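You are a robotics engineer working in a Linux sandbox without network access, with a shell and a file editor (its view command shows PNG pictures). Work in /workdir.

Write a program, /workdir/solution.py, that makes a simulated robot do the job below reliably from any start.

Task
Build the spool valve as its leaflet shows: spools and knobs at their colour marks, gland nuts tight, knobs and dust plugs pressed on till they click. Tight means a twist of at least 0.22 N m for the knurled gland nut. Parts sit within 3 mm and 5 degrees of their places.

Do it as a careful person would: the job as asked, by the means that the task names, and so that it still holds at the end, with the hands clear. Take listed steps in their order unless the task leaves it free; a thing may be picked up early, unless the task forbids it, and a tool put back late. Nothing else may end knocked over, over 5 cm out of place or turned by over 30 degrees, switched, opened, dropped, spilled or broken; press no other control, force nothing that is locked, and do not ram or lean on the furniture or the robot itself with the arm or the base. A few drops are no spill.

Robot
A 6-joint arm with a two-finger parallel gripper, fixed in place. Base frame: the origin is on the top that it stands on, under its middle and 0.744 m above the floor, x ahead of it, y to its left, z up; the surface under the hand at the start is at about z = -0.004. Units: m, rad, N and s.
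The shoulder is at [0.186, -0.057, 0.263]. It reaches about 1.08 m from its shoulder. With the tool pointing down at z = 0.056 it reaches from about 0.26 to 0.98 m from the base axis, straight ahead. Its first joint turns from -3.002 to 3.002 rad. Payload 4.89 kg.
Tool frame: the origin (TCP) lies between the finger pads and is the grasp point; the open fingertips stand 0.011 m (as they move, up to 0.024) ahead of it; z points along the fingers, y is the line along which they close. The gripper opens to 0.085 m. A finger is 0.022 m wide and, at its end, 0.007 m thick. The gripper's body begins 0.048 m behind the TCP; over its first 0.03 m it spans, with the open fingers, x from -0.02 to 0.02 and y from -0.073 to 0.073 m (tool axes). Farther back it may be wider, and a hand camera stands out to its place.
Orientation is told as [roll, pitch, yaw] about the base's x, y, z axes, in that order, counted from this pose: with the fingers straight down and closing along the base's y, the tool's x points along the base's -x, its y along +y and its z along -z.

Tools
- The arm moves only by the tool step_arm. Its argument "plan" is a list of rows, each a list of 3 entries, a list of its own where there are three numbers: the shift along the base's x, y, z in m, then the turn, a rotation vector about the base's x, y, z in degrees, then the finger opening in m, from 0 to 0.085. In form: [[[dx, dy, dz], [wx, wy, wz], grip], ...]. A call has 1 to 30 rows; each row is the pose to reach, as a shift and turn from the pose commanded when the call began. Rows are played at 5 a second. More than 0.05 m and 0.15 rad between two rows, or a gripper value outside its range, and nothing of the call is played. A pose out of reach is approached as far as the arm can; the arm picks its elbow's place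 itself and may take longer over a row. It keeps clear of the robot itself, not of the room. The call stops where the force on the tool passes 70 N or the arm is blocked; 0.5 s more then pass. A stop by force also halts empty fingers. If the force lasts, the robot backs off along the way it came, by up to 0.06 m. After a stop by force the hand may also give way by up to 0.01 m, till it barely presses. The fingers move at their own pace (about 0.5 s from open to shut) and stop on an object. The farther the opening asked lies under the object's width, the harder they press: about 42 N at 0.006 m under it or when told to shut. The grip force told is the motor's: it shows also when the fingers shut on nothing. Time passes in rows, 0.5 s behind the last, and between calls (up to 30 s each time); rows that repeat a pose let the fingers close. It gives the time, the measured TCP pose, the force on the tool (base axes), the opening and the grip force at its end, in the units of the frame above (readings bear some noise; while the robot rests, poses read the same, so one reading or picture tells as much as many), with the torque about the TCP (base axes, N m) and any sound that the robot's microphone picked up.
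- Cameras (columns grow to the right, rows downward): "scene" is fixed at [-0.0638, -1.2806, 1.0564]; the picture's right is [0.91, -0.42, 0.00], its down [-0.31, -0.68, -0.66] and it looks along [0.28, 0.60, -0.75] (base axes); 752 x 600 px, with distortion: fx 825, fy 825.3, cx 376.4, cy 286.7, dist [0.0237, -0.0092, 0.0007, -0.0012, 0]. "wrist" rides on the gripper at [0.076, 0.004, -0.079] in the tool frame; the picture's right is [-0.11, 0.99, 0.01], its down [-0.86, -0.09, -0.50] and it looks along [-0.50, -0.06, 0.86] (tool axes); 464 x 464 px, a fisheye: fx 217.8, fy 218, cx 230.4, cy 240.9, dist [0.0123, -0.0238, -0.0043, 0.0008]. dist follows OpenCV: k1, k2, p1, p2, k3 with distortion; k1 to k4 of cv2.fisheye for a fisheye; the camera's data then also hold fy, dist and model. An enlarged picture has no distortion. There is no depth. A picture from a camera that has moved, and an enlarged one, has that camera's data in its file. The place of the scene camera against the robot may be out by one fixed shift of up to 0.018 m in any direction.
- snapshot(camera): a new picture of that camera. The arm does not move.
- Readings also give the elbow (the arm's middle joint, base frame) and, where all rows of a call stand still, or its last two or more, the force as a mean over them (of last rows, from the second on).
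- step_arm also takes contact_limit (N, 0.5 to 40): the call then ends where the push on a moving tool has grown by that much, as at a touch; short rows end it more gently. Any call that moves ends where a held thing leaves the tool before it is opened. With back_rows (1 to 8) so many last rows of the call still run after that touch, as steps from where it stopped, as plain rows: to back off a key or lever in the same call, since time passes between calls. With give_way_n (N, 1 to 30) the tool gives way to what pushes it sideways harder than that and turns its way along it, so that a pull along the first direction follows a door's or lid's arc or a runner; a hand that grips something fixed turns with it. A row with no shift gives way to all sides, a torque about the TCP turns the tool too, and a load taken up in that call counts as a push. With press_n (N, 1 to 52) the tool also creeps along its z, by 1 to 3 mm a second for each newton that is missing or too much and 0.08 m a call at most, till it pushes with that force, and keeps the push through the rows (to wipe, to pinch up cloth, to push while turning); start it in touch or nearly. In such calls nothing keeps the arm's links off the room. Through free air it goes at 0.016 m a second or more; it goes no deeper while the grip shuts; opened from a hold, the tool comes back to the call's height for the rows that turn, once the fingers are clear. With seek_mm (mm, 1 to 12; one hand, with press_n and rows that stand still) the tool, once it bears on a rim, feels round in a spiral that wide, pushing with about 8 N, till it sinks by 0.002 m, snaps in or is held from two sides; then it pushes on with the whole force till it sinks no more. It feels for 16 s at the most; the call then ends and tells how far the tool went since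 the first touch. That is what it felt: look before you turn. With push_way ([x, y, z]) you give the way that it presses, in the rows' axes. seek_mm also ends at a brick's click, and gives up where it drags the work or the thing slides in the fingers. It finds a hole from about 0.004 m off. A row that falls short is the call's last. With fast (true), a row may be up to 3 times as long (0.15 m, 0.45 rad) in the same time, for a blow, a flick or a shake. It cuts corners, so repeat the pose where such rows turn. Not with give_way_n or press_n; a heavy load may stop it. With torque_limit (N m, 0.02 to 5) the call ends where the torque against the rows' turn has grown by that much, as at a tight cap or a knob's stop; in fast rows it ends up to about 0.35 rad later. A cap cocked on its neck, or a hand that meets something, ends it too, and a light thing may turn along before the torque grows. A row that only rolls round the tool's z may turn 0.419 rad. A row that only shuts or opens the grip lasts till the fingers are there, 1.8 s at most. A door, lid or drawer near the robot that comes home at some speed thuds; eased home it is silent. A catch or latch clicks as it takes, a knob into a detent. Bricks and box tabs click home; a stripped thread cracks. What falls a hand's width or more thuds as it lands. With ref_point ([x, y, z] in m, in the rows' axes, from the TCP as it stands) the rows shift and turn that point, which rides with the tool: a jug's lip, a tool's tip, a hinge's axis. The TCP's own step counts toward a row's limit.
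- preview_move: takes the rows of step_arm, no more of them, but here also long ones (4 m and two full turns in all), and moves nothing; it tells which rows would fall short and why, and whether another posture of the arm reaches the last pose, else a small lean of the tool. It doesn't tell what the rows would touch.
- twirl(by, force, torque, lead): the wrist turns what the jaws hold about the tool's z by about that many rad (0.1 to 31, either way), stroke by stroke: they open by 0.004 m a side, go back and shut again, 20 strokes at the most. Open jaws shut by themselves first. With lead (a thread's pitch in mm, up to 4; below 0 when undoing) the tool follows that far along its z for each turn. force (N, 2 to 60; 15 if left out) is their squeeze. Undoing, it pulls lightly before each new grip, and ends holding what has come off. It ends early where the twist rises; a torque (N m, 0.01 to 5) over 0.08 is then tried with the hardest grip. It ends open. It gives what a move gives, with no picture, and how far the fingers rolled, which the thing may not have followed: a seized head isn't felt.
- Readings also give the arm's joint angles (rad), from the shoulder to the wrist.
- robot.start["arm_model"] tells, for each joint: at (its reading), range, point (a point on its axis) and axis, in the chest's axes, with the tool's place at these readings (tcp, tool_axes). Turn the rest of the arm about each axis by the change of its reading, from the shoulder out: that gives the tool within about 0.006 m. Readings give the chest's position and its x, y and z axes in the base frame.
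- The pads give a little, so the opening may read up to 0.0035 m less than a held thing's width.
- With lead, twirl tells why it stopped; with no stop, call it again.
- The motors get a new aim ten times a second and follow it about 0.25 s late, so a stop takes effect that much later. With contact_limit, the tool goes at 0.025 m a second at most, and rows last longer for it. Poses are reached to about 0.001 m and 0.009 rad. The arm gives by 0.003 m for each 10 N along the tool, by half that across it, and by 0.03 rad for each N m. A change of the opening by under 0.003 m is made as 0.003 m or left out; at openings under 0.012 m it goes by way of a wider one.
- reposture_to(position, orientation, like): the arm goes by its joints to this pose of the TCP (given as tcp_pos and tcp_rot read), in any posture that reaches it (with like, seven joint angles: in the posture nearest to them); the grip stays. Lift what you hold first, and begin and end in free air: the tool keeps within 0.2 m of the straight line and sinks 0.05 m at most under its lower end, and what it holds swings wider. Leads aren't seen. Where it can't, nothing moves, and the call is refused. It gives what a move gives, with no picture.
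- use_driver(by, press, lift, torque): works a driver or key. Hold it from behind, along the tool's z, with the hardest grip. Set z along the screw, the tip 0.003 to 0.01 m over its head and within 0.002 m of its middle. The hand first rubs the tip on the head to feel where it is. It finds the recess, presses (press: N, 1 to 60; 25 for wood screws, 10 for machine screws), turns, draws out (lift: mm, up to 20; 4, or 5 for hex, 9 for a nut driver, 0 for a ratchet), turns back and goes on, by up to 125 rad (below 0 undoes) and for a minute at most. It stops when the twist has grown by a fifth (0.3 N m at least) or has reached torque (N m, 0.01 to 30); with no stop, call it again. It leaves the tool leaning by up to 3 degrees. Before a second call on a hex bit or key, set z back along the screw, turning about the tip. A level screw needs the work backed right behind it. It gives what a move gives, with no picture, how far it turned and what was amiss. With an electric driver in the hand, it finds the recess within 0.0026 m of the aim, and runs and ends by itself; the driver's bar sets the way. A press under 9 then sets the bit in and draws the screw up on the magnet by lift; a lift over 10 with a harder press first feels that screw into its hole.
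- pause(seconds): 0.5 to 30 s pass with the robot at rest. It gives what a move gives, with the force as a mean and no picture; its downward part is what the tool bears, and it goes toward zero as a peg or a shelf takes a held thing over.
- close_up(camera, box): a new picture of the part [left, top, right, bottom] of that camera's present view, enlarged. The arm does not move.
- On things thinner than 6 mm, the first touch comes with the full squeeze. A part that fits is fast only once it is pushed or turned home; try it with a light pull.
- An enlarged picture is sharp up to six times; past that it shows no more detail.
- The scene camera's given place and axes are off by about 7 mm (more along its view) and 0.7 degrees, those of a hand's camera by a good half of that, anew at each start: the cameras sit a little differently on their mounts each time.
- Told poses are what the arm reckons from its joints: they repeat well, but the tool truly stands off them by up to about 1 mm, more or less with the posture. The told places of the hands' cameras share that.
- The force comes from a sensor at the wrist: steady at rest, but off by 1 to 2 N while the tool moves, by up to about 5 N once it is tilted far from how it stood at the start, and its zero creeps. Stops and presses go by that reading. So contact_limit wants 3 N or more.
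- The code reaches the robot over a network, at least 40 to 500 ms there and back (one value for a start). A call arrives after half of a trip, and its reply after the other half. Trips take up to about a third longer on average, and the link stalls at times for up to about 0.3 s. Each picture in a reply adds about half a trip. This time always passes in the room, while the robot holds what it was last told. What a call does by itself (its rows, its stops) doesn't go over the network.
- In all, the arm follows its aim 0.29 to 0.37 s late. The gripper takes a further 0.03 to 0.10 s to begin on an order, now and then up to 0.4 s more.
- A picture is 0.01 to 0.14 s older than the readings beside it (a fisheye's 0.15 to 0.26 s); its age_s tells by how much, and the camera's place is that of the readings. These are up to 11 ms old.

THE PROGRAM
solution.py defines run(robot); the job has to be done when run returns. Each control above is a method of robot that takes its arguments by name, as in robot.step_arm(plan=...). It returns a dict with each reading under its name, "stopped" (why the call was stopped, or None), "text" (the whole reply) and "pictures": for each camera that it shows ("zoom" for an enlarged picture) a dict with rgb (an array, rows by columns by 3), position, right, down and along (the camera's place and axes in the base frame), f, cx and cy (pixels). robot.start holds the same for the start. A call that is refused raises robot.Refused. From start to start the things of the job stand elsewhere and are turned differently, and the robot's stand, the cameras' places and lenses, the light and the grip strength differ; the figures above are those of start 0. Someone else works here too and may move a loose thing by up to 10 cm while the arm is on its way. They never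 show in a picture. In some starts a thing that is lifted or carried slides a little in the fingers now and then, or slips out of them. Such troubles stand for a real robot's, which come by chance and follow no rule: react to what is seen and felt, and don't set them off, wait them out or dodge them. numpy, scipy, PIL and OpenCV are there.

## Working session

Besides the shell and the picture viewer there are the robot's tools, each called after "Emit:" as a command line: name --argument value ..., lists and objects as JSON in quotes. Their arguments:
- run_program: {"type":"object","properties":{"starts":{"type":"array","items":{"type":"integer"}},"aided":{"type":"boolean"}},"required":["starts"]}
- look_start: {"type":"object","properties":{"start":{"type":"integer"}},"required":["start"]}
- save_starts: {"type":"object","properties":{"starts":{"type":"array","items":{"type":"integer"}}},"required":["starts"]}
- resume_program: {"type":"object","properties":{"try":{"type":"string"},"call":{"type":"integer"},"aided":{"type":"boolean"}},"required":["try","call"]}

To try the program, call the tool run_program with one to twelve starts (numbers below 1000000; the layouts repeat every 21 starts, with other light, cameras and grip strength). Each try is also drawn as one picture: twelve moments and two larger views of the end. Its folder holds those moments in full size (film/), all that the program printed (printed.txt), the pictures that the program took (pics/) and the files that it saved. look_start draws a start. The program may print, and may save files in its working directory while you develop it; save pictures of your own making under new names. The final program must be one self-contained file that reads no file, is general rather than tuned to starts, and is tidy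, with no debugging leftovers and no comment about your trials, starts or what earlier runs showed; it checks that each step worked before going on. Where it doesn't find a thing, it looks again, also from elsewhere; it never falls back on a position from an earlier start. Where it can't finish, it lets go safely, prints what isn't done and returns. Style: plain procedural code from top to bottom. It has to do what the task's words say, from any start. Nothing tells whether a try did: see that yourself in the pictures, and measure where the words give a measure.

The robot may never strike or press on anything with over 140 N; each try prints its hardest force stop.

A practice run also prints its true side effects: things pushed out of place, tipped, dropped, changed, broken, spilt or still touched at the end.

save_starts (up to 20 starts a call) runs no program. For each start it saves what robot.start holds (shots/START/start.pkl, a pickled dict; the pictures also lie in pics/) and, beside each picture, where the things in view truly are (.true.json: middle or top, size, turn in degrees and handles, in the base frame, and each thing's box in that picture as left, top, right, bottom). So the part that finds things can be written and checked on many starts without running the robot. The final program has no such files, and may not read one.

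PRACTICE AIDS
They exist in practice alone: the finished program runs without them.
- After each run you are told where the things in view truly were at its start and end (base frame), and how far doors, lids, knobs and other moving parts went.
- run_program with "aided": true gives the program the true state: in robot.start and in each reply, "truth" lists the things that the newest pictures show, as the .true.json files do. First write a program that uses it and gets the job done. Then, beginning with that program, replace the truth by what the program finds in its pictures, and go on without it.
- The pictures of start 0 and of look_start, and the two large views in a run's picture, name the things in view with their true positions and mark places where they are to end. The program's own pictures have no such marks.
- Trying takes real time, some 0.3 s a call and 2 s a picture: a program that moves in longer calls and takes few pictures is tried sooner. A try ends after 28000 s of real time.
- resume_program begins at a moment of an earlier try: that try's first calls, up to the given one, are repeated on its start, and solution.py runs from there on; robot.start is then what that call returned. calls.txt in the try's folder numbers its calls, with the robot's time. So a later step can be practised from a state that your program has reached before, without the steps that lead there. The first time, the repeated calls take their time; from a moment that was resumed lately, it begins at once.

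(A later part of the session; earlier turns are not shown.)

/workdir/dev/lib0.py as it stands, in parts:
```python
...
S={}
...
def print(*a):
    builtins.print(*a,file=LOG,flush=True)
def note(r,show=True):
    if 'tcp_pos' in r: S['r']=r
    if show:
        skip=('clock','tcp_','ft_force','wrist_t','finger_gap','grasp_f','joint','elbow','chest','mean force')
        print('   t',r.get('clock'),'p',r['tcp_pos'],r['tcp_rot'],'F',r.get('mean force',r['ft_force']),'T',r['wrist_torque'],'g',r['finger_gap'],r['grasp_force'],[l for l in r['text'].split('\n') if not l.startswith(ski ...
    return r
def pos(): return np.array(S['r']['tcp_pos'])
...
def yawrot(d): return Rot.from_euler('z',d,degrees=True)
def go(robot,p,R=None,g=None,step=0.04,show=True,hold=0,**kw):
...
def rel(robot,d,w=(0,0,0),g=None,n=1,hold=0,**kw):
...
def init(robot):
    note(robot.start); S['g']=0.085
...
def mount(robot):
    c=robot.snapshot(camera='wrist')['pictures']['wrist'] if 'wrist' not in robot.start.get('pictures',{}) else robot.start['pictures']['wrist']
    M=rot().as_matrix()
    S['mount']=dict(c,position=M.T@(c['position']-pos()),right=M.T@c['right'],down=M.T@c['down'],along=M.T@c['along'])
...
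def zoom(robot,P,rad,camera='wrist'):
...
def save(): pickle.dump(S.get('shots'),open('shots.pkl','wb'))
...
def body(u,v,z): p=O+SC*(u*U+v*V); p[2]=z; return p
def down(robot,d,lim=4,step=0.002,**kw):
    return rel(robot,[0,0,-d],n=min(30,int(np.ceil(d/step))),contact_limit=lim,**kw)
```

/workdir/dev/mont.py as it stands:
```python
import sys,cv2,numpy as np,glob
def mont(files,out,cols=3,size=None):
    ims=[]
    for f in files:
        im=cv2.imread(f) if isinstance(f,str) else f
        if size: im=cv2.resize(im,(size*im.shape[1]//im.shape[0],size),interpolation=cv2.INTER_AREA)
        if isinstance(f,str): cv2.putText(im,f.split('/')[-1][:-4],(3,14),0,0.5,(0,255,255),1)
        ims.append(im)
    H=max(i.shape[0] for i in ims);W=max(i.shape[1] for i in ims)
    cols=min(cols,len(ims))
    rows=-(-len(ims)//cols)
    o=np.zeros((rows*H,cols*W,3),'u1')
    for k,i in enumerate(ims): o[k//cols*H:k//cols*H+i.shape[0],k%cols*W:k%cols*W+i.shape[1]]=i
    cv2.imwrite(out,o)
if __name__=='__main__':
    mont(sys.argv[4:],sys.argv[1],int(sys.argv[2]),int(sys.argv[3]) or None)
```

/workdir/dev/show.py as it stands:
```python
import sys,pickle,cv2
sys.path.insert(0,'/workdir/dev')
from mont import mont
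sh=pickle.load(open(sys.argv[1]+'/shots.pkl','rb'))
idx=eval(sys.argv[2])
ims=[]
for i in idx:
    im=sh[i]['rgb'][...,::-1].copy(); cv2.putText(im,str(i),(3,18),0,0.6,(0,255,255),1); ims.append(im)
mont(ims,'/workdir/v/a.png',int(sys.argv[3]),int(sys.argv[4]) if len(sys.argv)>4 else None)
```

View /workdir/v/a.png

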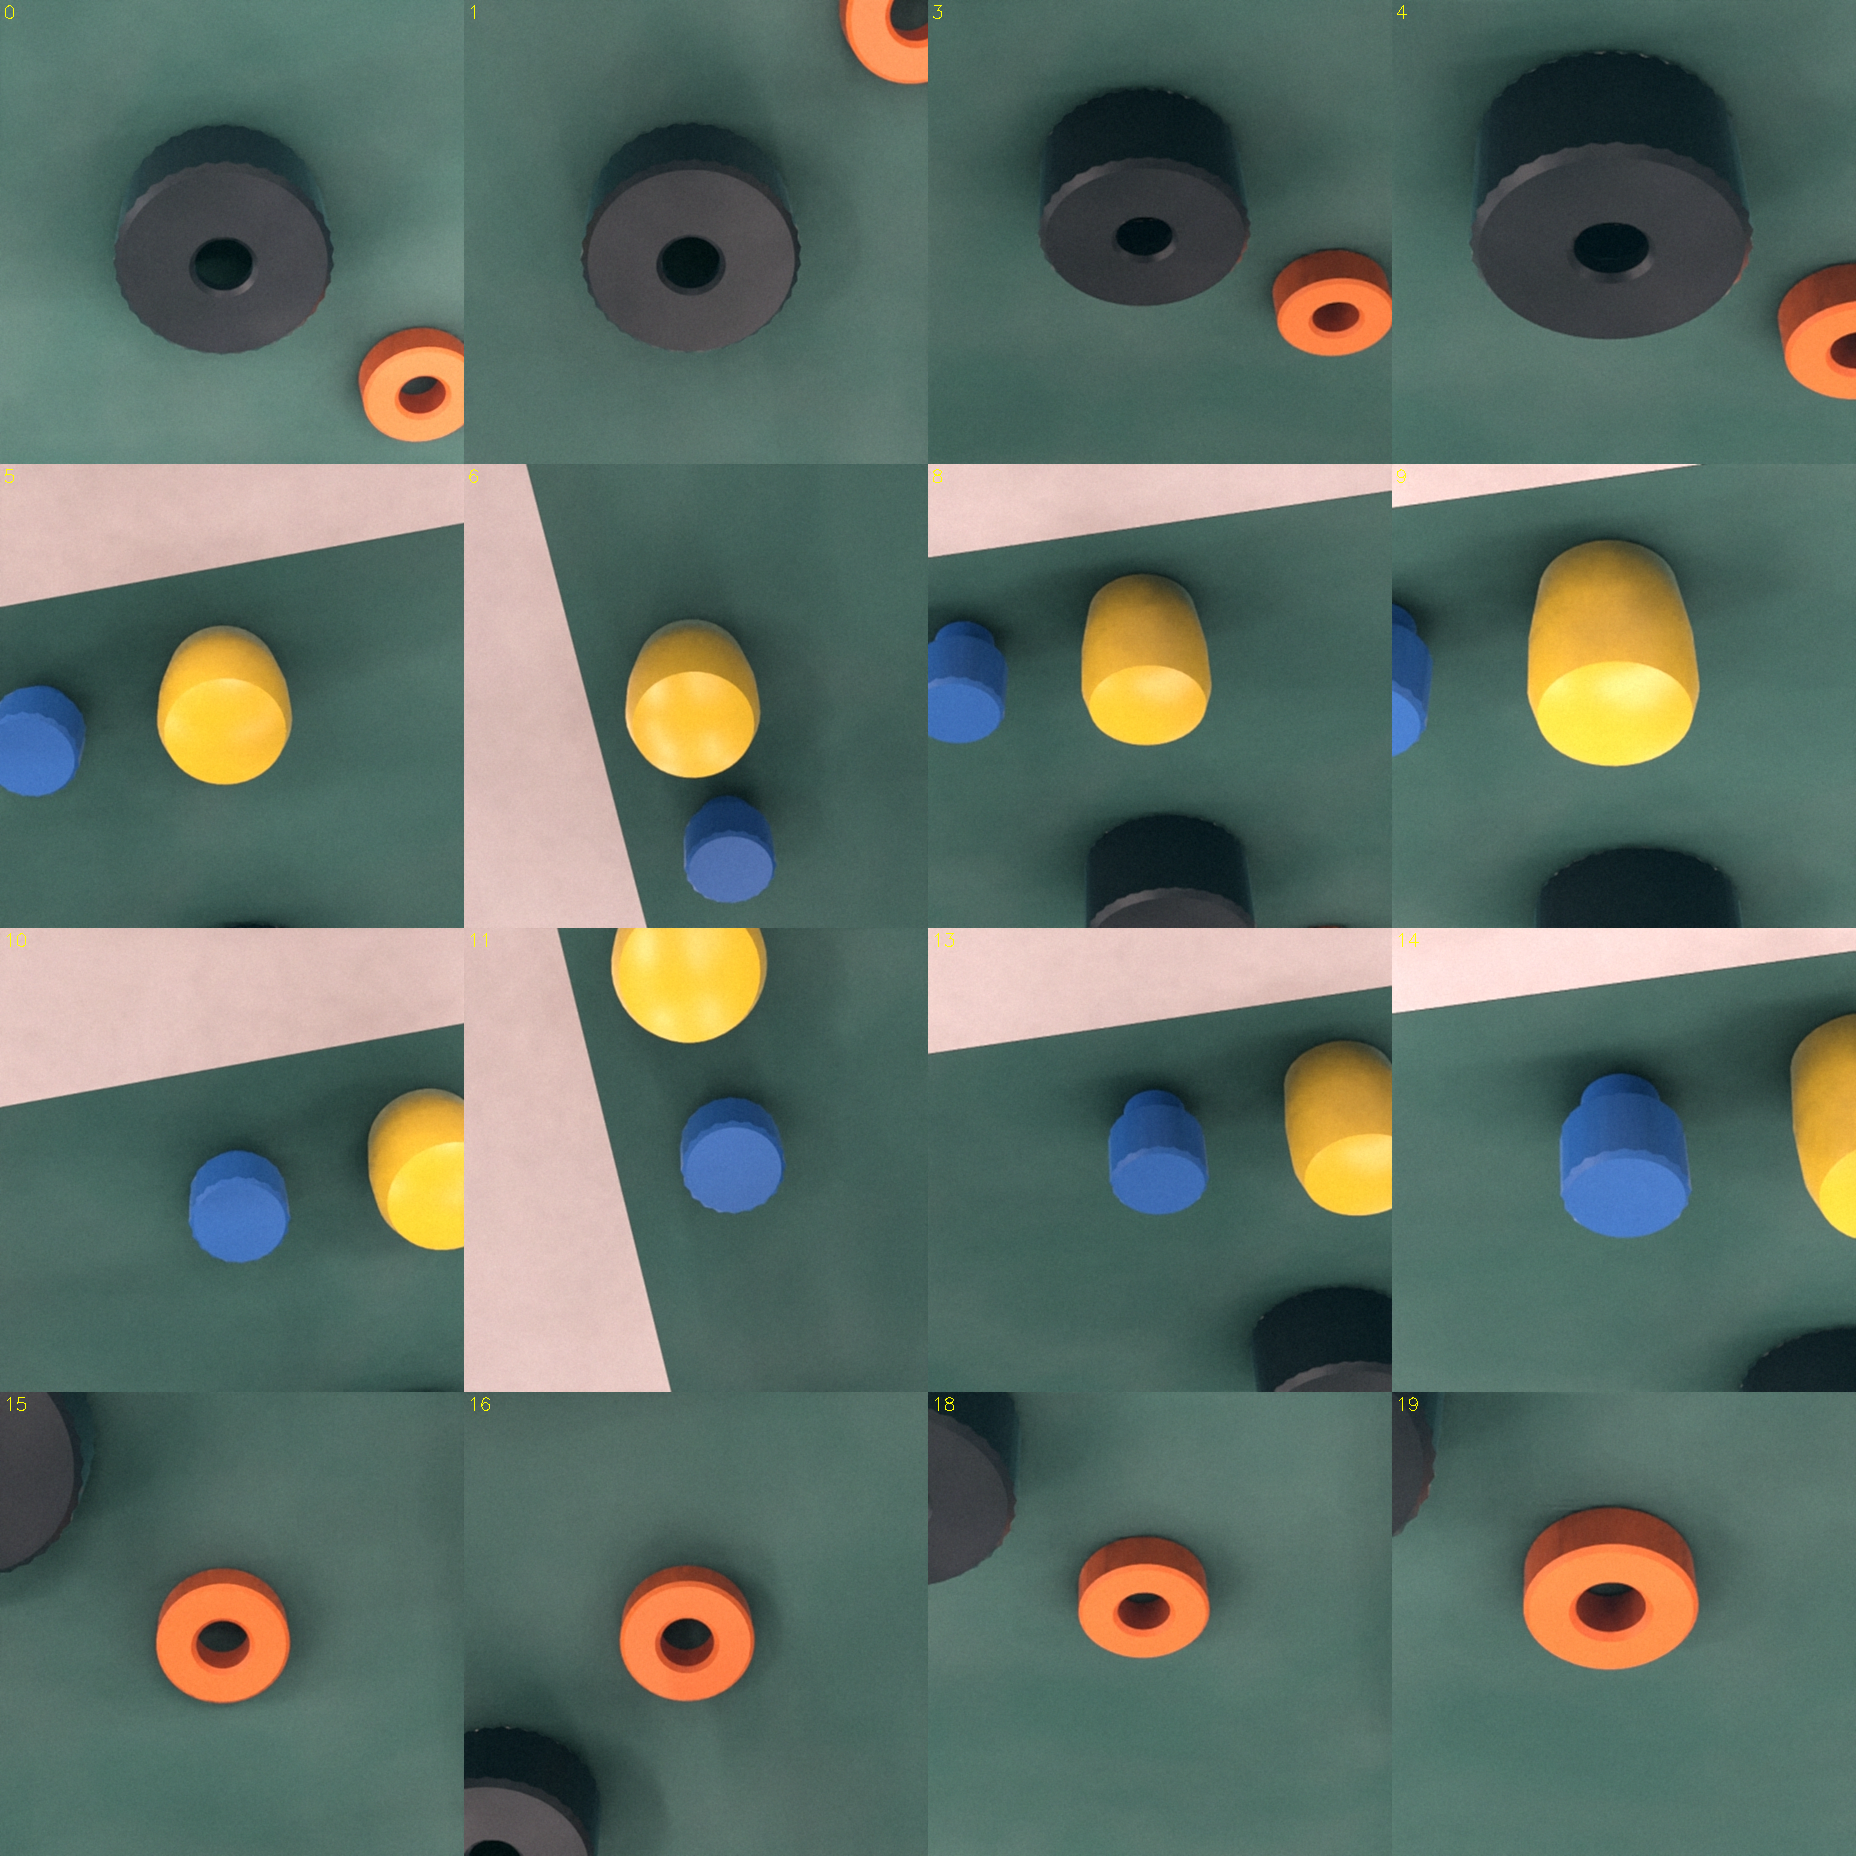

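```bash
cd /workdir; cat >> dev/lib0.py <<'E'
TOP=0.0557;TAB=-0.004;NECK=TOP+0.0095
def pick(robot,P,ztip,yaw,opening,g,safe=0.2):
    go(robot,[pos()[0],pos()[1],safe],show=False)
    go(robot,[P[0],P[1],safe],yawrot(yaw),g=opening,show=False)
    go(robot,[P[0],P[1],ztip+0.024+0.03],yawrot(yaw),show=False)
    go(robot,[P[0],P[1],ztip+0.024],yawrot(yaw),step=0.01,hold=1)
    rel(robot,[0,0,0],g=g,hold=2)
    zoom(robot,pos()-[0,0,0.024],0.04)
    go(robot,[P[0],P[1],safe],yawrot(yaw),hold=2)
    zoom(robot,pos()-[0,0,0.024],0.04)
def both(robot,P,rad=0.04):
    zoom(robot,P,rad); zoom(robot,np.array(P)+[-0.02,0.015,0],0.08,'scene')
E
cat dev/lib0.py > solution.py; cat >> solution.py <<'E'
def run(robot):
    init(robot); mount(robot); S['scene']=robot.start['pictures']['scene']
    N=lambda z:body(0.065,0.034,z)
    Y=yawrot(5)
    def place(h,extra,opening):
        go(robot,N(0.2),Y,show=False)
        go(robot,N(h),Y,hold=2); both(robot,N(NECK+0.01))
        down(robot,extra,6); both(robot,N(NECK+0.01))
        rel(robot,[0,0,0],g=opening,hold=3)
        go(robot,N(0.14),Y,hold=2); both(robot,N(NECK+0.01))
        print([t for t in S['truth'] if np.hypot(*(np.array(t['centre'])-N(0))[:2])<0.03])
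    pick(robot,[0.217,-0.329],0.046-0.016,-90,0.045,0.018)
    place(NECK+0.024+0.034+0.004,0.045,0.034)
    pick(robot,[0.479,-0.235],0.101-0.028,-112,0.035,0.0)
    place(NECK+0.024+0.071+0.004,0.08,0.02)
    pick(robot,[0.365,-0.27],TAB+0.004,0,0.045,0.018)
    place(0.14,0.06,0.034)
    pick(robot,[0.387,-0.659],TAB+0.003,50,0.045,0.018)
    place(0.14,0.06,0.034)
    pick(robot,[0.344,-0.698],TAB+0.003,50,0.06,0.03)
    go(robot,N(0.2),Y,show=False)
    go(robot,N(0.14),Y,hold=2); both(robot,N(NECK+0.01))
    down(robot,0.06,6); both(robot,N(NECK+0.01))
    save()
E
```

```text
(no output)
```

Emit:
run_program --starts '[0]' --aided true

```text
start 0: the program ran to its end; ended at 123 s after 91 calls; force stops 0; side effects: valve nut is still touched; picture: runs/006_start0/film.png
truly, at the start (base frame, m): steel sleeve middle [0.302, -0.198, 0.021], turned -122.0 degrees; brass guide bush middle [0.365, -0.27, 0.001], turned 87.0 degrees; seal ring middle [0.493, -0.476, 0.0], turned 166.0 degrees; red-banded spool middle [0.458, -0.284, 0.052], turned 12.0 degrees; steel sleeve middle [0.197, -0.388, 0.021], turned -59.0 degrees; brass guide bush middle [0.452, -0.574, 0.001], turned -69.0 degrees; seal ring middle [0.387, -0.659, 0.0], turned -107.0 degrees; yellow-banded spool middle [0.438, -0.333, 0.052], turned -106.0 degrees; steel sleeve middle [0.217, -0.329, 0.021], turned 73.0 degrees; brass guide bush middle [0.227, -0.238, 0.001], turned 16.0 degrees; seal ring middle [0.543, -0.7, 0.0], turned 35.0 degrees; green-banded spool middle [0.479, -0.235, 0.052], turned 93.0 degrees; knurled gland nut middle [0.279, -0.844, 0.006], turned 167.0 degrees; red knob middle [0.309, -0.485, 0.01], turned -132.0 degrees; knurled gland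 nut middle [0.344, -0.698, 0.006], turned 63.0 degrees; yellow knob middle [0.256, -0.698, 0.01], turned -57.0 degrees
truly, at the end (base frame, m): steel sleeve middle [0.302, -0.198, 0.021], turned -122.0 degrees; seal ring middle [0.493, -0.476, 0.0], turned 166.0 degrees; red-banded spool middle [0.458, -0.284, 0.052], turned 12.0 degrees; steel sleeve middle [0.197, -0.388, 0.021], turned -59.0 degrees; brass guide bush middle [0.452, -0.574, 0.001], turned -69.0 degrees; yellow-banded spool middle [0.438, -0.333, 0.052], turned -106.0 degrees; brass guide bush middle [0.227, -0.238, 0.001], turned 16.0 degrees; seal ring middle [0.543, -0.7, 0.0], turned 35.0 degrees; green-banded spool middle [0.398, -0.541, 0.054], turned -150.0 degrees; knurled gland nut middle [0.279, -0.844, 0.006], turned 167.0 degrees; red knob middle [0.309, -0.485, 0.01], turned -132.0 degrees; knurled gland nut middle [0.398, -0.541, 0.074], turned 19.0 degrees; yellow knob middle [0.256, -0.698, 0.01], turned -57.0 degrees; knurled gland nut middle [0.374, -0.868, 0.006], turned -157.0 degrees; green knob middle [0.244, -0.501, 0.01], turned -157.0 degrees; dust plug middle [0.278, -0.539, 0.006], turned 109.0 degrees
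```

```bash
cd /workdir; python3 - <<'E'
s=open('dev/lib0.py').read()
s=s.replace(" or '',r['stopped'] or '')"," or '')").replace("[l for l in r['text']","[l.replace('the force on the tool changed by as much as was asked; the commanded pose now lies on the row\\'s line, as far along as the tool got','CONTACT') for l in r['text']")
open('dev/lib0.py','w').write(s)
E
grep -v '^zoom' runs/006_start0/log.txt | sed -e "s/the force on the tool changed[^\"]*got/CONTACT/g" | cut -c1-260 | grep -A1 -E "^rel|^\[" | grep -v '^--' | grep -v '^go'; python3 dev/show.py runs/006_start0 "[1,2,4,6,9,10,12,14,17,18,20,22,25,26,28,30,33,34,36]" 4 400
```

```text
rel [0. 0. 0.] [0. 0. 0.] 0.018 {} 1.5s
   t 9.7 p [0.2168, -0.3289, 0.054] [0.002, 0.002, -1.574] F [-0.14, 0.29, 0.8] T [-0.03, 0.0, 0.01] g 0.0252 41.0  
rel [ 0.     0.    -0.045] [0. 0. 0.] 0.018 {'contact_limit': 6} 1.4s
   t 19.0 p [0.3983, -0.5406, 0.1216] [-0.002, -0.005, 0.084] F [1.1, 1.1, 0.1] T [0.01, -0.07, 0.01] g 0.0252 41.2 ["stopped in row 6: CONTACT"] stopped in row 6: CONTACT
rel [0. 0. 0.] [0. 0. 0.] 0.034 {} 1.1s
   t 21.1 p [0.3981, -0.5409, 0.1217] [-0.002, -0.005, 0.084] F [0.07, 0.09, 0.42] T [0.03, -0.04, 0.01] g 0.0346 0.0  
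[{'name': 'steel sleeve', 'centre': [0.398, -0.541, 0.029], 'size': [0.024, 0.024, 0.05], 'yaw': 170.0, 'tilt': 0, 'foot_top_z': [0.004, 0.054]}]
rel [0. 0. 0.] [0. 0. 0.] 0.0 {} 1.3s
   t 32.5 p [0.4792, -0.2351, 0.0973] [-0.005, 0.0, -1.948] F [-0.13, -0.03, 0.72] T [0.0, -0.01, 0.0] g 0.0097 41.5  
rel [ 0.    0.   -0.08] [0. 0. 0.] 0.0 {'contact_limit': 6} 5.7s
   t 46.3 p [0.399, -0.5412, 0.0991] [0.007, -0.004, 0.089] F [-0.1, 0.2, 0.4] T [0.0, -0.01, 0.03] g 0.0097 41.9 ["stopped in row 27: CONTACT"] stopped in row 27: CONTACT
rel [0. 0. 0.] [0. 0. 0.] 0.02 {} 1.2s
   t 48.5 p [0.399, -0.5412, 0.0991] [0.007, -0.004, 0.089] F [-0.24, -0.06, -0.01] T [0.01, -0.04, 0.03] g 0.0205 0.1  
[{'name': 'steel sleeve', 'centre': [0.398, -0.541, 0.029], 'size': [0.024, 0.024, 0.05], 'yaw': 170.0, 'tilt': 0, 'foot_top_z': [0.004, 0.054]}, {'name': 'green-banded spool', 'centre': [0.398, -0.541, 0.054], 'size': [0.015, 0.015, 0.1], 'yaw': -150.0, 'tilt
rel [0. 0. 0.] [0. 0. 0.] 0.018 {} 2.4s
   t 59.5 p [0.3651, -0.27, 0.024] [0.002, -0.003, -0.002] F [0.16, -0.26, 0.61] T [0.01, 0.04, 0.02] g 0.0245 40.9  
rel [ 0.    0.   -0.06] [0. 0. 0.] 0.018 {'contact_limit': 6} 5.1s
   t 72.5 p [0.3978, -0.5406, 0.0892] [-0.002, -0.002, 0.089] F [0.1, 0.0, 1.5] T [-0.01, 0.03, 0.02] g 0.0245 40.1 ["stopped in row 29: CONTACT"] stopped in row 29: CONTACT
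rel [0. 0. 0.] [0. 0. 0.] 0.034 {} 1.2s
   t 74.7 p [0.3978, -0.5406, 0.0892] [-0.002, -0.002, 0.089] F [0.24, -0.02, 0.64] T [0.02, 0.02, 0.02] g 0.0346 0.0  
[{'name': 'brass guide bush', 'centre': [0.398, -0.541, 0.059], 'size': [0.024, 0.024, 0.011], 'yaw': 94.0, 'tilt': 0, 'foot_top_z': [0.054, 0.065]}, {'name': 'steel sleeve', 'centre': [0.398, -0.541, 0.029], 'size': [0.024, 0.024, 0.05], 'yaw': 170.0, 'tilt':
rel [0. 0. 0.] [0. 0. 0.] 0.018 {} 1.6s
   t 84.8 p [0.387, -0.6589, 0.0229] [-0.002, -0.005, 0.874] F [-0.03, -0.1, 0.75] T [0.05, -0.02, 0.03] g 0.0248 40.4  
rel [ 0.    0.   -0.06] [0. 0. 0.] 0.018 {'contact_limit': 6} 6.3s
   t 97.5 p [0.3985, -0.541, 0.0916] [-0.004, 0.003, 0.091] F [0.0, 0.6, 1.1] T [-0.02, 0.01, 0.02] g 0.0248 40.7 ["stopped in row 28: CONTACT"] stopped in row 28: CONTACT
rel [0. 0. 0.] [0. 0. 0.] 0.034 {} 1.4s
   t 99.6 p [0.3986, -0.541, 0.0916] [-0.004, 0.003, 0.091] F [0.13, 0.41, 0.67] T [-0.02, 0.02, 0.03] g 0.0346 0.0  
[{'name': 'brass guide bush', 'centre': [0.398, -0.541, 0.059], 'size': [0.024, 0.024, 0.011], 'yaw': 95.0, 'tilt': 0, 'foot_top_z': [0.054, 0.065]}, {'name': 'seal ring', 'centre': [0.398, -0.541, 0.069], 'size': [0.024, 0.024, 0.009], 'yaw': -151.0, 'tilt': 
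rel [0. 0. 0.] [0. 0. 0.] 0.03 {} 1.2s
   t 109.6 p [0.3438, -0.6974, 0.0235] [-0.003, -0.002, 0.872] F [-0.22, 0.58, 0.59] T [-0.04, -0.02, 0.03] g 0.0403 38.4  
rel [ 0.    0.   -0.06] [0. 0. 0.] 0.03 {'contact_limit': 6} 5.1s
   t 122.2 p [0.3986, -0.5406, 0.0906] [-0.002, 0.002, 0.089] F [-0.4, 1.1, -0.8] T [0.05, 0.03, 0.01] g 0.0403 38.9 ["stopped in row 28: CONTACT"] stopped in row 28: CONTACT
```

View /workdir/v/a.png

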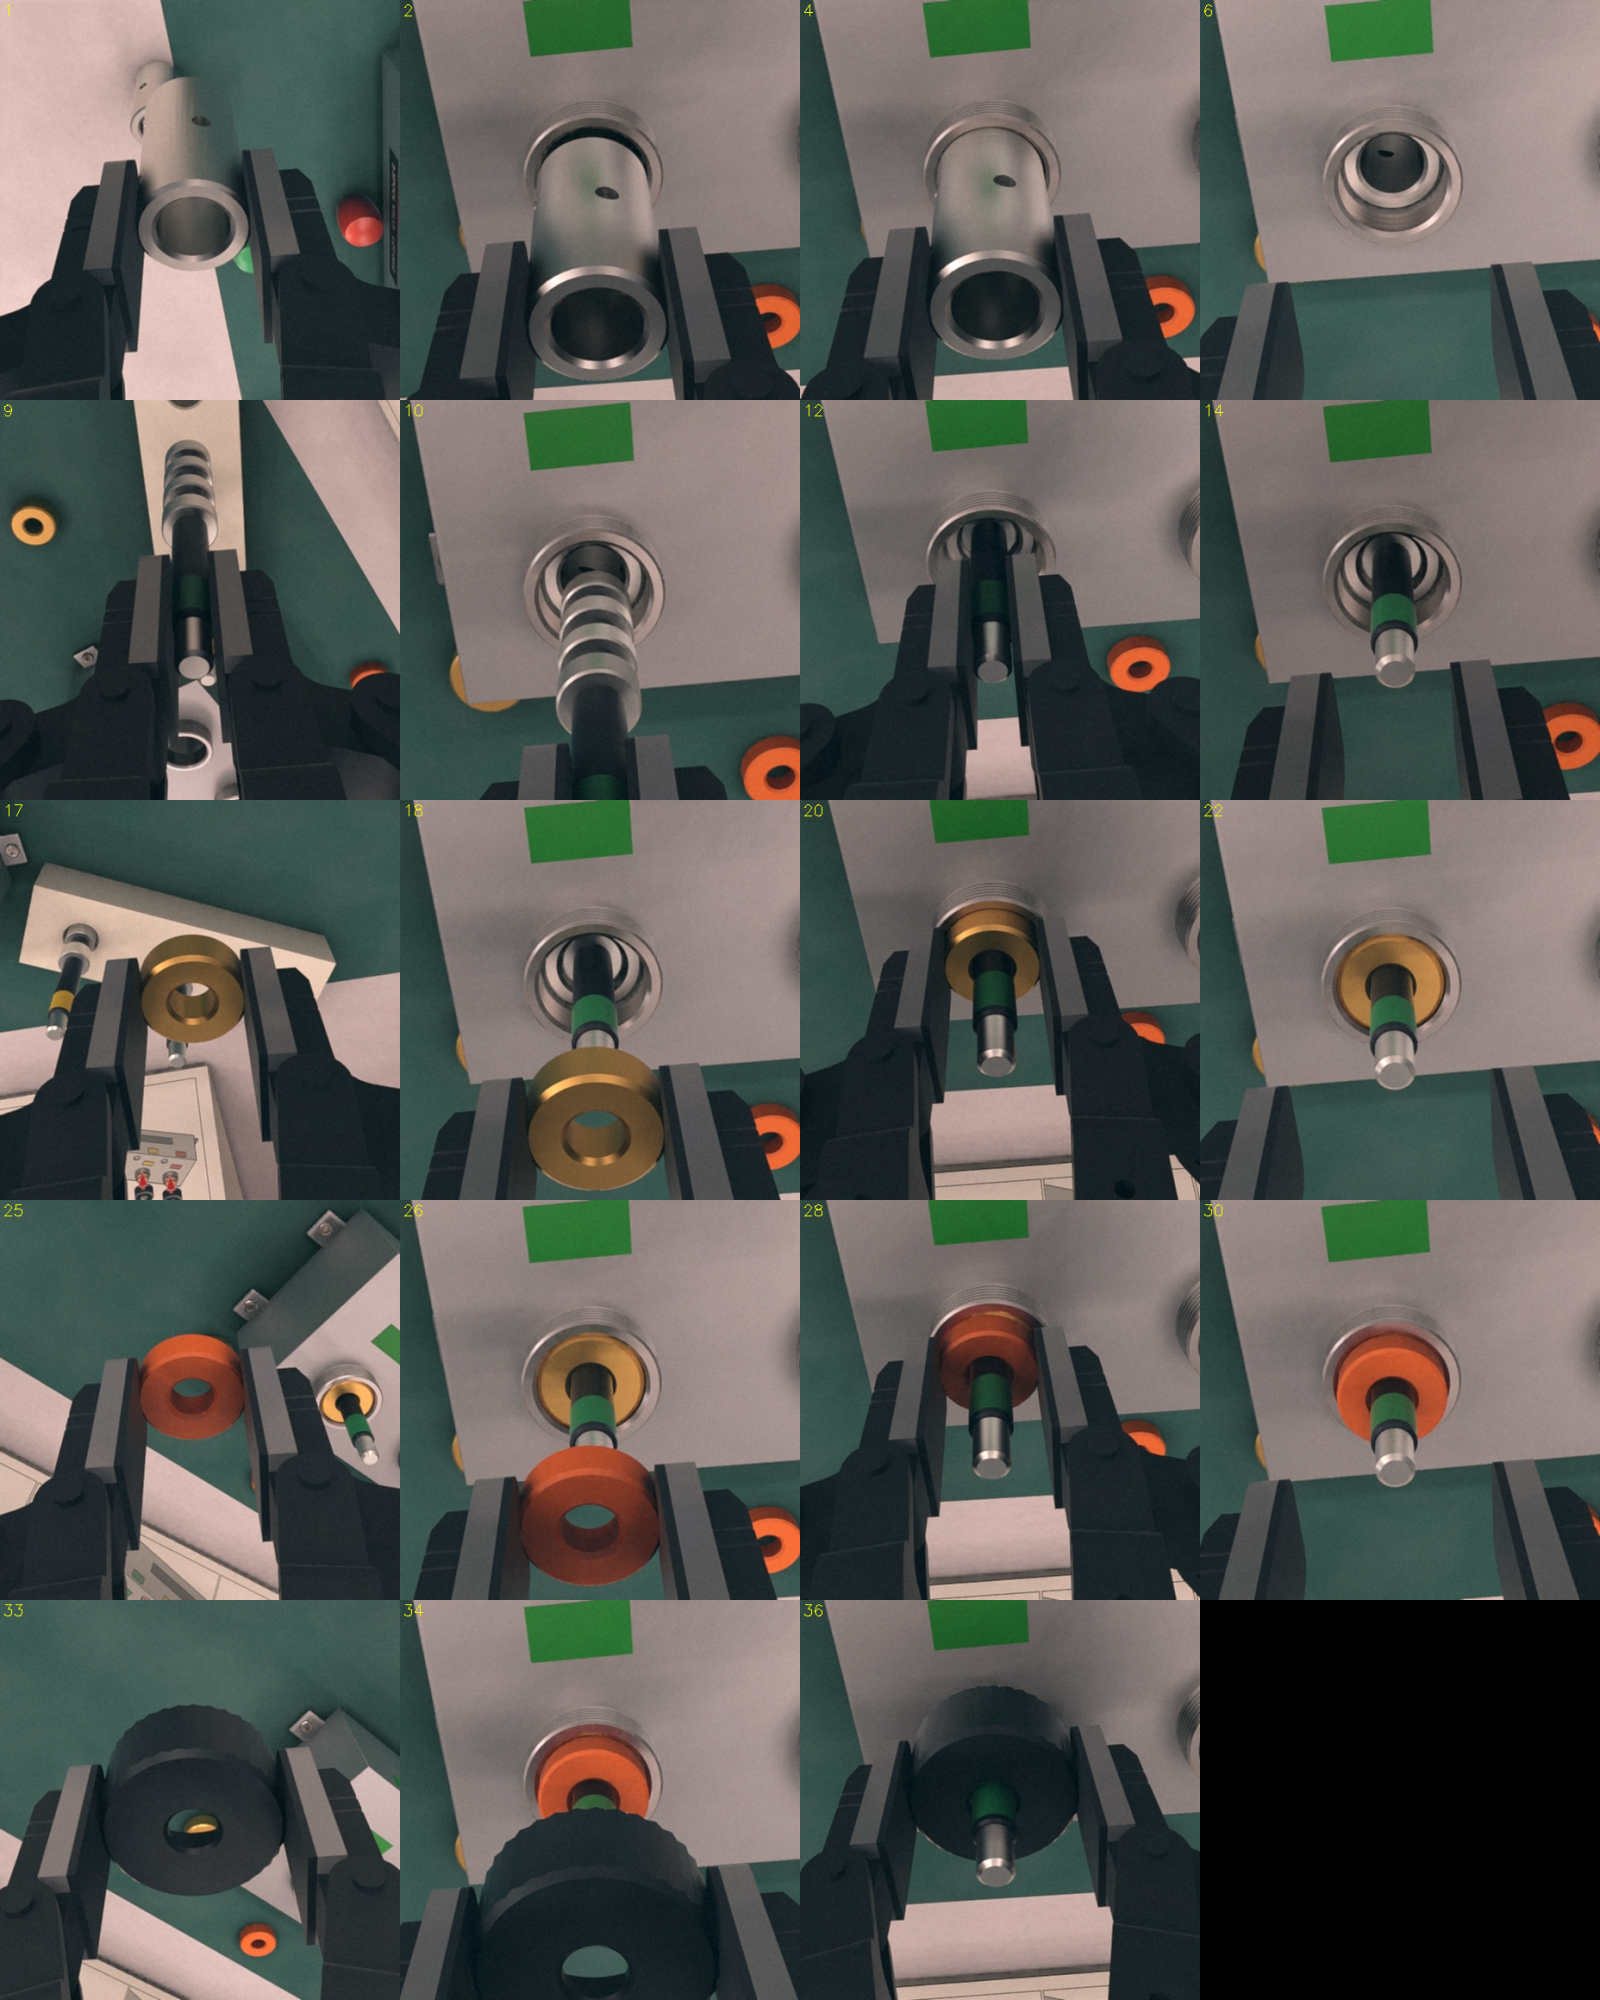

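```bash
cd /workdir; python3 - <<'E'
import pickle,numpy as np
from scipy.spatial.transform import Rotation as Rot
s=pickle.load(open('shots/0/start.pkl','rb'))
c=s['pictures']['wrist'];M=Rot.from_euler('xyz',s['tcp_rot']).as_matrix()
m=dict(c,position=M.T@(c['position']-s['tcp_pos']),right=M.T@c['right'],down=M.T@c['down'],along=M.T@c['along'])
f=lambda c:'dict('+','.join(f"{k}={'np.array(%s)'%v.tolist() if isinstance(v,np.ndarray) else repr(v)}" for k,v in c.items() if k!='rgb')+',rgb=np.zeros(%s))'%(c['rgb'].shape,)
open('dev/lib0.py','a').write(f"S['mount']={f(m)}\nS['scene']={f(s['pictures']['scene'])}\n")
E
cat dev/lib0.py > solution.py; cat >> solution.py <<'E'
def run(robot):
    note(robot.pause(seconds=0.5)); S['g']=0.03
    N=lambda z:body(0.065,0.034,z)
    Y=yawrot(5)
    def tr(P=N(0)):
        both(robot,np.r_[P[:2],0.07]); print([(t['name'],t['foot_top_z'],t['yaw'],t['tilt']) for t in S['truth'] if np.hypot(*(np.array(t['centre'])-P)[:2])<0.02])
    tr()
    for k in range(8):
        r=note(robot.twirl(by=3,force=15,torque=0.3,lead=1.5)); tr()
        if r['stopped']: break
    S['g']=0.05
    pick(robot,[0.244,-0.501],TAB+0.006,5,0.045,0.018)
    go(robot,N(0.2),Y,show=False)
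    go(robot,N(0.14),Y,hold=2); tr()
    down(robot,0.03,6); tr()
    for f in (10,20,30,40):
        rel(robot,[0,0,0],hold=7,press_n=f); tr()
    rel(robot,[0,0,0],g=0.04,hold=3)
    go(robot,N(0.18),Y,hold=2); tr()
    pick(robot,[0.278,-0.539],TAB+0.009,5,0.04,0.012)
    N=lambda z:body(0.0325,-0.0138,z)
    go(robot,N(0.2),Y,show=False)
    go(robot,N(0.095),Y,hold=2); tr(N(0))
    down(robot,0.03,6); tr(N(0))
    for f in (10,20,30,40):
        rel(robot,[0,0,0],hold=7,press_n=f); tr(N(0))
    rel(robot,[0,0,0],g=0.03,hold=3)
    go(robot,N(0.13),Y,hold=2); tr(N(0))
    print(S['truth'])
    save()
E
```

```text
(no output)
```

Emit:
resume_program --try "006_start0" --call 91 --aided true

```text
start 0: the program ran to its end; ended at 342 s after 86 calls; force stops 0; side effects: none; picture: runs/007_start0/film.png
truly, at the start (base frame, m): steel sleeve middle [0.302, -0.198, 0.021], turned -122.0 degrees; brass guide bush middle [0.365, -0.27, 0.001], turned 87.0 degrees; seal ring middle [0.493, -0.476, 0.0], turned 166.0 degrees; red-banded spool middle [0.458, -0.284, 0.052], turned 12.0 degrees; steel sleeve middle [0.197, -0.388, 0.021], turned -59.0 degrees; brass guide bush middle [0.452, -0.574, 0.001], turned -69.0 degrees; seal ring middle [0.387, -0.659, 0.0], turned -107.0 degrees; yellow-banded spool middle [0.438, -0.333, 0.052], turned -106.0 degrees; steel sleeve middle [0.217, -0.329, 0.021], turned 73.0 degrees; brass guide bush middle [0.227, -0.238, 0.001], turned 16.0 degrees; seal ring middle [0.543, -0.7, 0.0], turned 35.0 degrees; green-banded spool middle [0.479, -0.235, 0.052], turned 93.0 degrees; knurled gland nut middle [0.279, -0.844, 0.006], turned 167.0 degrees; red knob middle [0.309, -0.485, 0.01], turned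 -132.0 degrees; knurled gland nut middle [0.344, -0.698, 0.006], turned 63.0 degrees; yellow knob middle [0.256, -0.698, 0.01], turned -57.0 degrees
truly, at the end (base frame, m): steel sleeve middle [0.302, -0.198, 0.021], turned -122.0 degrees; seal ring middle [0.493, -0.476, 0.0], turned 166.0 degrees; red-banded spool middle [0.458, -0.284, 0.052], turned 12.0 degrees; steel sleeve middle [0.197, -0.388, 0.021], turned -59.0 degrees; brass guide bush middle [0.452, -0.574, 0.001], turned -69.0 degrees; yellow-banded spool middle [0.438, -0.333, 0.052], turned -106.0 degrees; brass guide bush middle [0.227, -0.238, 0.001], turned 16.0 degrees; seal ring middle [0.543, -0.7, 0.0], turned 35.0 degrees; green-banded spool middle [0.398, -0.541, 0.054], turned -151.0 degrees; knurled gland nut middle [0.279, -0.844, 0.006], turned 167.0 degrees; red knob middle [0.309, -0.485, 0.01], turned -132.0 degrees; knurled gland nut middle [0.398, -0.541, 0.067], turned -41.0 degrees; yellow knob middle [0.256, -0.698, 0.01], turned -57.0 degrees; knurled gland nut middle [0.374, -0.868, 0.006], turned -157.0 degrees; green knob middle [0.398, -0.541, 0.107], turned -162.0 degrees; dust plug middle [0.347, -0.512, 0.058], turned 108.0 degrees
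```

```bash
cd /workdir; grep -v '^zoom' runs/007_start0/log.txt | sed -e "s/('brass[^)]*), //;s/('seal[^)]*), //;s/('steel[^)]*), //;s/('green-b[^)]*), //" | cut -c1-420; cut -c1-80 runs/007_start0/calls.txt | sed -n '88,100p'; python3 dev/show.py runs/007_start0 "[-30,-20,-19,-18,-17,-14,-4,-3,-2,-1]" 5 300
```

```text
   t 123.6 p [0.3986, -0.5405, 0.0916] [-0.002, 0.002, 0.091] F [-0.16, 0.66, -0.43] T [0.02, 0.03, 0.01] g 0.0403 38.0 
[('knurled gland nut', [0.064, 0.084], 19.0, 0)]
   t 132.6 p [0.3986, -0.5408, 0.091] [-0.002, -0.003, -2.917] F [-0.12, 0.17, 0.24] T [0.01, -0.03, 0.01] g 0.0608 0.1 ['fingers rolled: 3.002', 'strokes: 2']
[('knurled gland nut', [0.061, 0.082], -152.0, 0)]
   t 157.7 p [0.3988, -0.5403, 0.0906] [-0.001, -0.009, -2.772] F [0.16, 0.16, 0.19] T [0.0, 0.0, -0.01] g 0.0608 0.2 ['fingers rolled: 3.002', 'strokes: 3']
[('knurled gland nut', [0.061, 0.081], 36.0, 0)]
   t 175.0 p [0.3985, -0.5404, 0.0898] [-0.002, -0.01, 2.607] F [-0.01, 0.04, -0.01] T [-0.01, -0.01, 0.02] g 0.0608 0.1 ['fingers rolled: 3.002', 'strokes: 2']
[('knurled gland nut', [0.06, 0.08], -135.0, 0)]
   t 200.2 p [0.3985, -0.5405, 0.0893] [-0.014, -0.01, 2.751] F [0.33, 0.33, 0.3] T [-0.04, 0.04, 0.0] g 0.0608 0.0 ['fingers rolled: 3.002', 'strokes: 3']
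[('knurled gland nut', [0.059, 0.079], 53.0, 0)]
   t 225.9 p [0.3982, -0.5406, 0.089] [-0.012, -0.002, 2.89] F [0.19, 0.25, 0.01] T [-0.04, 0.03, 0.02] g 0.0608 0.0 ['fingers rolled: 3.002', 'strokes: 3']
[('knurled gland nut', [0.058, 0.079], -119.0, 0)]
   t 250.4 p [0.3988, -0.5407, 0.0893] [-0.014, -0.005, 3.034] F [0.0, 0.31, 0.03] T [0.01, 0.0, 0.0] g 0.0608 0.2 ['fingers rolled: 3.002', 'strokes: 3']
[('knurled gland nut', [0.058, 0.078], 69.0, 0)]
   t 274.4 p [0.3985, -0.5407, 0.0888] [-0.002, 0.017, -2.009] F [0.26, -0.23, 0.03] T [0.06, -0.01, 0.0] g 0.0608 0.1 ['fingers rolled: 1.833', 'strokes: 3', 'stopped: the twist at the wrist rose to the torque asked for']
[('knurled gland nut', [0.057, 0.078], -41.0, 0)]
go [ 0.244 -0.501  0.026] {} 0.7s
   t 283.4 p [0.244, -0.5013, 0.0259] [-0.002, -0.005, 0.087] F [0.0, -0.2, 0.2] T [0.03, -0.02, 0.03] g 0.0446 0.1 
rel [0. 0. 0.] [0. 0. 0.] 0.018 {} 1.2s
   t 285.7 p [0.244, -0.5013, 0.0261] [-0.002, -0.005, 0.087] F [0.19, -0.12, 0.44] T [0.03, 0.01, 0.03] g 0.0248 40.8 
go [ 0.244 -0.501  0.2  ] {} 1.3s
   t 288.0 p [0.244, -0.5013, 0.1996] [0.0, 0.002, 0.087] F [0.04, 0.47, 0.05] T [0.02, -0.02, 0.0] g 0.0248 40.4 
go [ 0.3984 -0.5408  0.14  ] {} 1.3s
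   t 291.4 p [0.3979, -0.5412, 0.1402] [0.0, 0.002, 0.087] F [0.33, -0.4, -0.19] T [0.02, -0.02, 0.01] g 0.0248 40.4 
[('knurled gland nut', [0.057, 0.078], -41.0, 0)]
rel [ 0.    0.   -0.03] [0. 0. 0.] 0.018 {'contact_limit': 6} 2.2s
   t 294.7 p [0.3982, -0.5411, 0.1242] [0.0, 0.002, 0.087] F [-0.2, -0.1, 1.2] T [0.05, -0.08, 0.02] g 0.0248 40.0 ['stopped in row 12: CONTACT']
[('knurled gland nut', [0.057, 0.078], -41.0, 0)]
rel [0. 0. 0.] [0. 0. 0.] 0.018 {'press_n': 10} 3.0s
   t 297.4 p [0.3981, -0.5413, 0.124] [-0.002, -0.002, 0.087] F [0.05, 1.14, 8.79] T [0.1, -0.11, 0.02] g 0.0248 40.7 
[('knurled gland nut', [0.057, 0.078], -41.0, 0)]
rel [0. 0. 0.] [0. 0. 0.] 0.018 {'press_n': 20} 3.4s
   t 300.2 p [0.3982, -0.5415, 0.1238] [-0.002, -0.002, 0.087] F [-0.33, 3.76, 18.55] T [0.16, -0.06, 0.03] g 0.0248 40.7 
[('knurled gland nut', [0.057, 0.078], -41.0, 0)]
rel [0. 0. 0.] [0. 0. 0.] 0.018 {'press_n': 30} 3.6s
   t 302.9 p [0.3983, -0.5414, 0.1225] [-0.002, -0.002, 0.087] F [-0.84, 6.31, 28.13] T [0.23, -0.06, 0.04] g 0.0248 40.7 ['heard: snap']
[('knurled gland nut', [0.057, 0.078], -41.0, 0)]
rel [0. 0. 0.] [0. 0. 0.] 0.018 {'press_n': 40} 3.6s
   t 305.7 p [0.3987, -0.5415, 0.1147] [-0.002, -0.002, 0.089] F [-1.57, 8.54, 33.72] T [0.3, -0.03, 0.05] g 0.0245 40.0 
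[('knurled gland nut', [0.057, 0.078], -41.0, 0)]
rel [0. 0. 0.] [0. 0. 0.] 0.04 {} 2.4s
   t 308.7 p [0.3987, -0.5412, 0.1148] [-0.002, 0.0, 0.087] F [0.07, 0.05, 0.15] T [0.0, -0.01, 0.03] g 0.04 0.0 
go [ 0.3984 -0.5408  0.18  ] {} 0.6s
   t 310.3 p [0.3976, -0.5404, 0.1645] [-0.002, 0.0, 0.087] F [-0.06, 0.11, -0.01] T [0.05, -0.02, -0.01] g 0.04 0.1 
[('knurled gland nut', [0.057, 0.078], -41.0, 0)]
go [ 0.278 -0.539  0.029] {} 0.8s
   t 316.4 p [0.2778, -0.5385, 0.0287] [0.002, 0.0, 0.087] F [0.0, -0.3, 0.2] T [0.03, -0.03, 0.05] g 0.04 0.1 
rel [0. 0. 0.] [0. 0. 0.] 0.012 {} 1.3s
   t 318.7 p [0.2778, -0.5385, 0.0287] [0.002, 0.0, 0.087] F [0.08, -0.11, 0.36] T [0.03, 0.01, 0.04] g 0.0191 42.1 
go [ 0.278 -0.539  0.2  ] {} 1.4s
   t 321.1 p [0.2779, -0.5392, 0.2004] [0.002, 0.0, 0.087] F [0.13, 0.34, -0.03] T [0.07, 0.01, 0.01] g 0.0191 41.7 
go [ 0.3473 -0.5121  0.095 ] {} 1.4s
   t 324.3 p [0.3473, -0.5123, 0.095] [-0.002, -0.002, 0.087] F [0.2, -0.44, -0.28] T [-0.03, 0.0, 0.02] g 0.0191 41.9 
[]
rel [ 0.    0.   -0.03] [0. 0. 0.] 0.012 {'contact_limit': 6} 1.2s
   t 326.7 p [0.347, -0.5122, 0.0864] [-0.002, -0.002, 0.087] F [-0.2, 0.3, -0.3] T [0.01, 0.01, 0.02] g 0.0191 42.1 ['stopped in row 7: CONTACT']
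[]
rel [0. 0. 0.] [0. 0. 0.] 0.012 {'press_n': 10} 1.6s
   t 329.4 p [0.3468, -0.5123, 0.0819] [-0.002, -0.002, 0.087] F [-1.12, 2.7, 8.43] T [0.11, 0.05, 0.03] g 0.0191 41.2 
[]
rel [0. 0. 0.] [0. 0. 0.] 0.012 {'press_n': 20} 1.7s
   t 332.2 p [0.3467, -0.5119, 0.0809] [-0.002, -0.003, 0.087] F [-2.05, 5.88, 18.21] T [0.15, -0.02, 0.05] g 0.0191 42.0 ['heard: snap']
[]
rel [0. 0. 0.] [0. 0. 0.] 0.012 {'press_n': 30} 1.7s
   t 334.9 p [0.3467, -0.5119, 0.0809] [-0.002, -0.002, 0.087] F [-3.19, 9.13, 28.8] T [0.24, 0.05, 0.06] g 0.0191 41.5 
[]
rel [0. 0. 0.] [0. 0. 0.] 0.012 {'press_n': 40} 1.9s
   t 337.7 p [0.3468, -0.5119, 0.0802] [0.0, -0.002, 0.087] F [-3.99, 11.66, 38.21] T [0.42, 0.08, 0.09] g 0.0187 41.6 
[]
rel [0. 0. 0.] [0. 0. 0.] 0.03 {} 1.2s
   t 340.2 p [0.3468, -0.5119, 0.0798] [-0.002, -0.002, 0.087] F [-0.03, -0.07, 0.54] T [0.08, -0.02, 0.01] g 0.0295 0.1 
go [ 0.3473 -0.5121  0.13  ] {} 1.0s
   t 341.9 p [0.3476, -0.5122, 0.1142] [-0.002, -0.002, 0.087] F [0.02, 0.04, -0.16] T [0.01, -0.03, -0.02] g 0.0295 0.1 
[]
[{'name': 'steel sleeve', 'centre': [0.302, -0.198, 0.021], 'size': [0.024, 0.024, 0.05], 'yaw': -122.0, 'tilt': 0, 'foot_top_z': [-0.004, 0.046]}, {'name': 'brass guide bush', 'centre': [0.398, -0.541, 0.059], 'size': [0.024, 0.024, 0.011], 'yaw': 95.0, 'tilt': 0, 'foot_top_z': [0.054, 0.065]}, {'name': 'seal ring', 'centre': [0.493, -0.476, 0.0], 'size': [0.024, 0.024, 0.009], 'yaw': 166.0, 'tilt': 0, 'foot_top_z':
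88 116.0 s close_up
89 122.2 s step_arm
90 122.3 s close_up
91 122.5 s close_up
92 123.6 s pause
93 123.8 s close_up
94 123.9 s close_up
95 132.6 s twirl
96 132.7 s close_up
97 132.8 s close_up
98 157.7 s twirl
99 157.8 s close_up
100 158.0 s close_up
```

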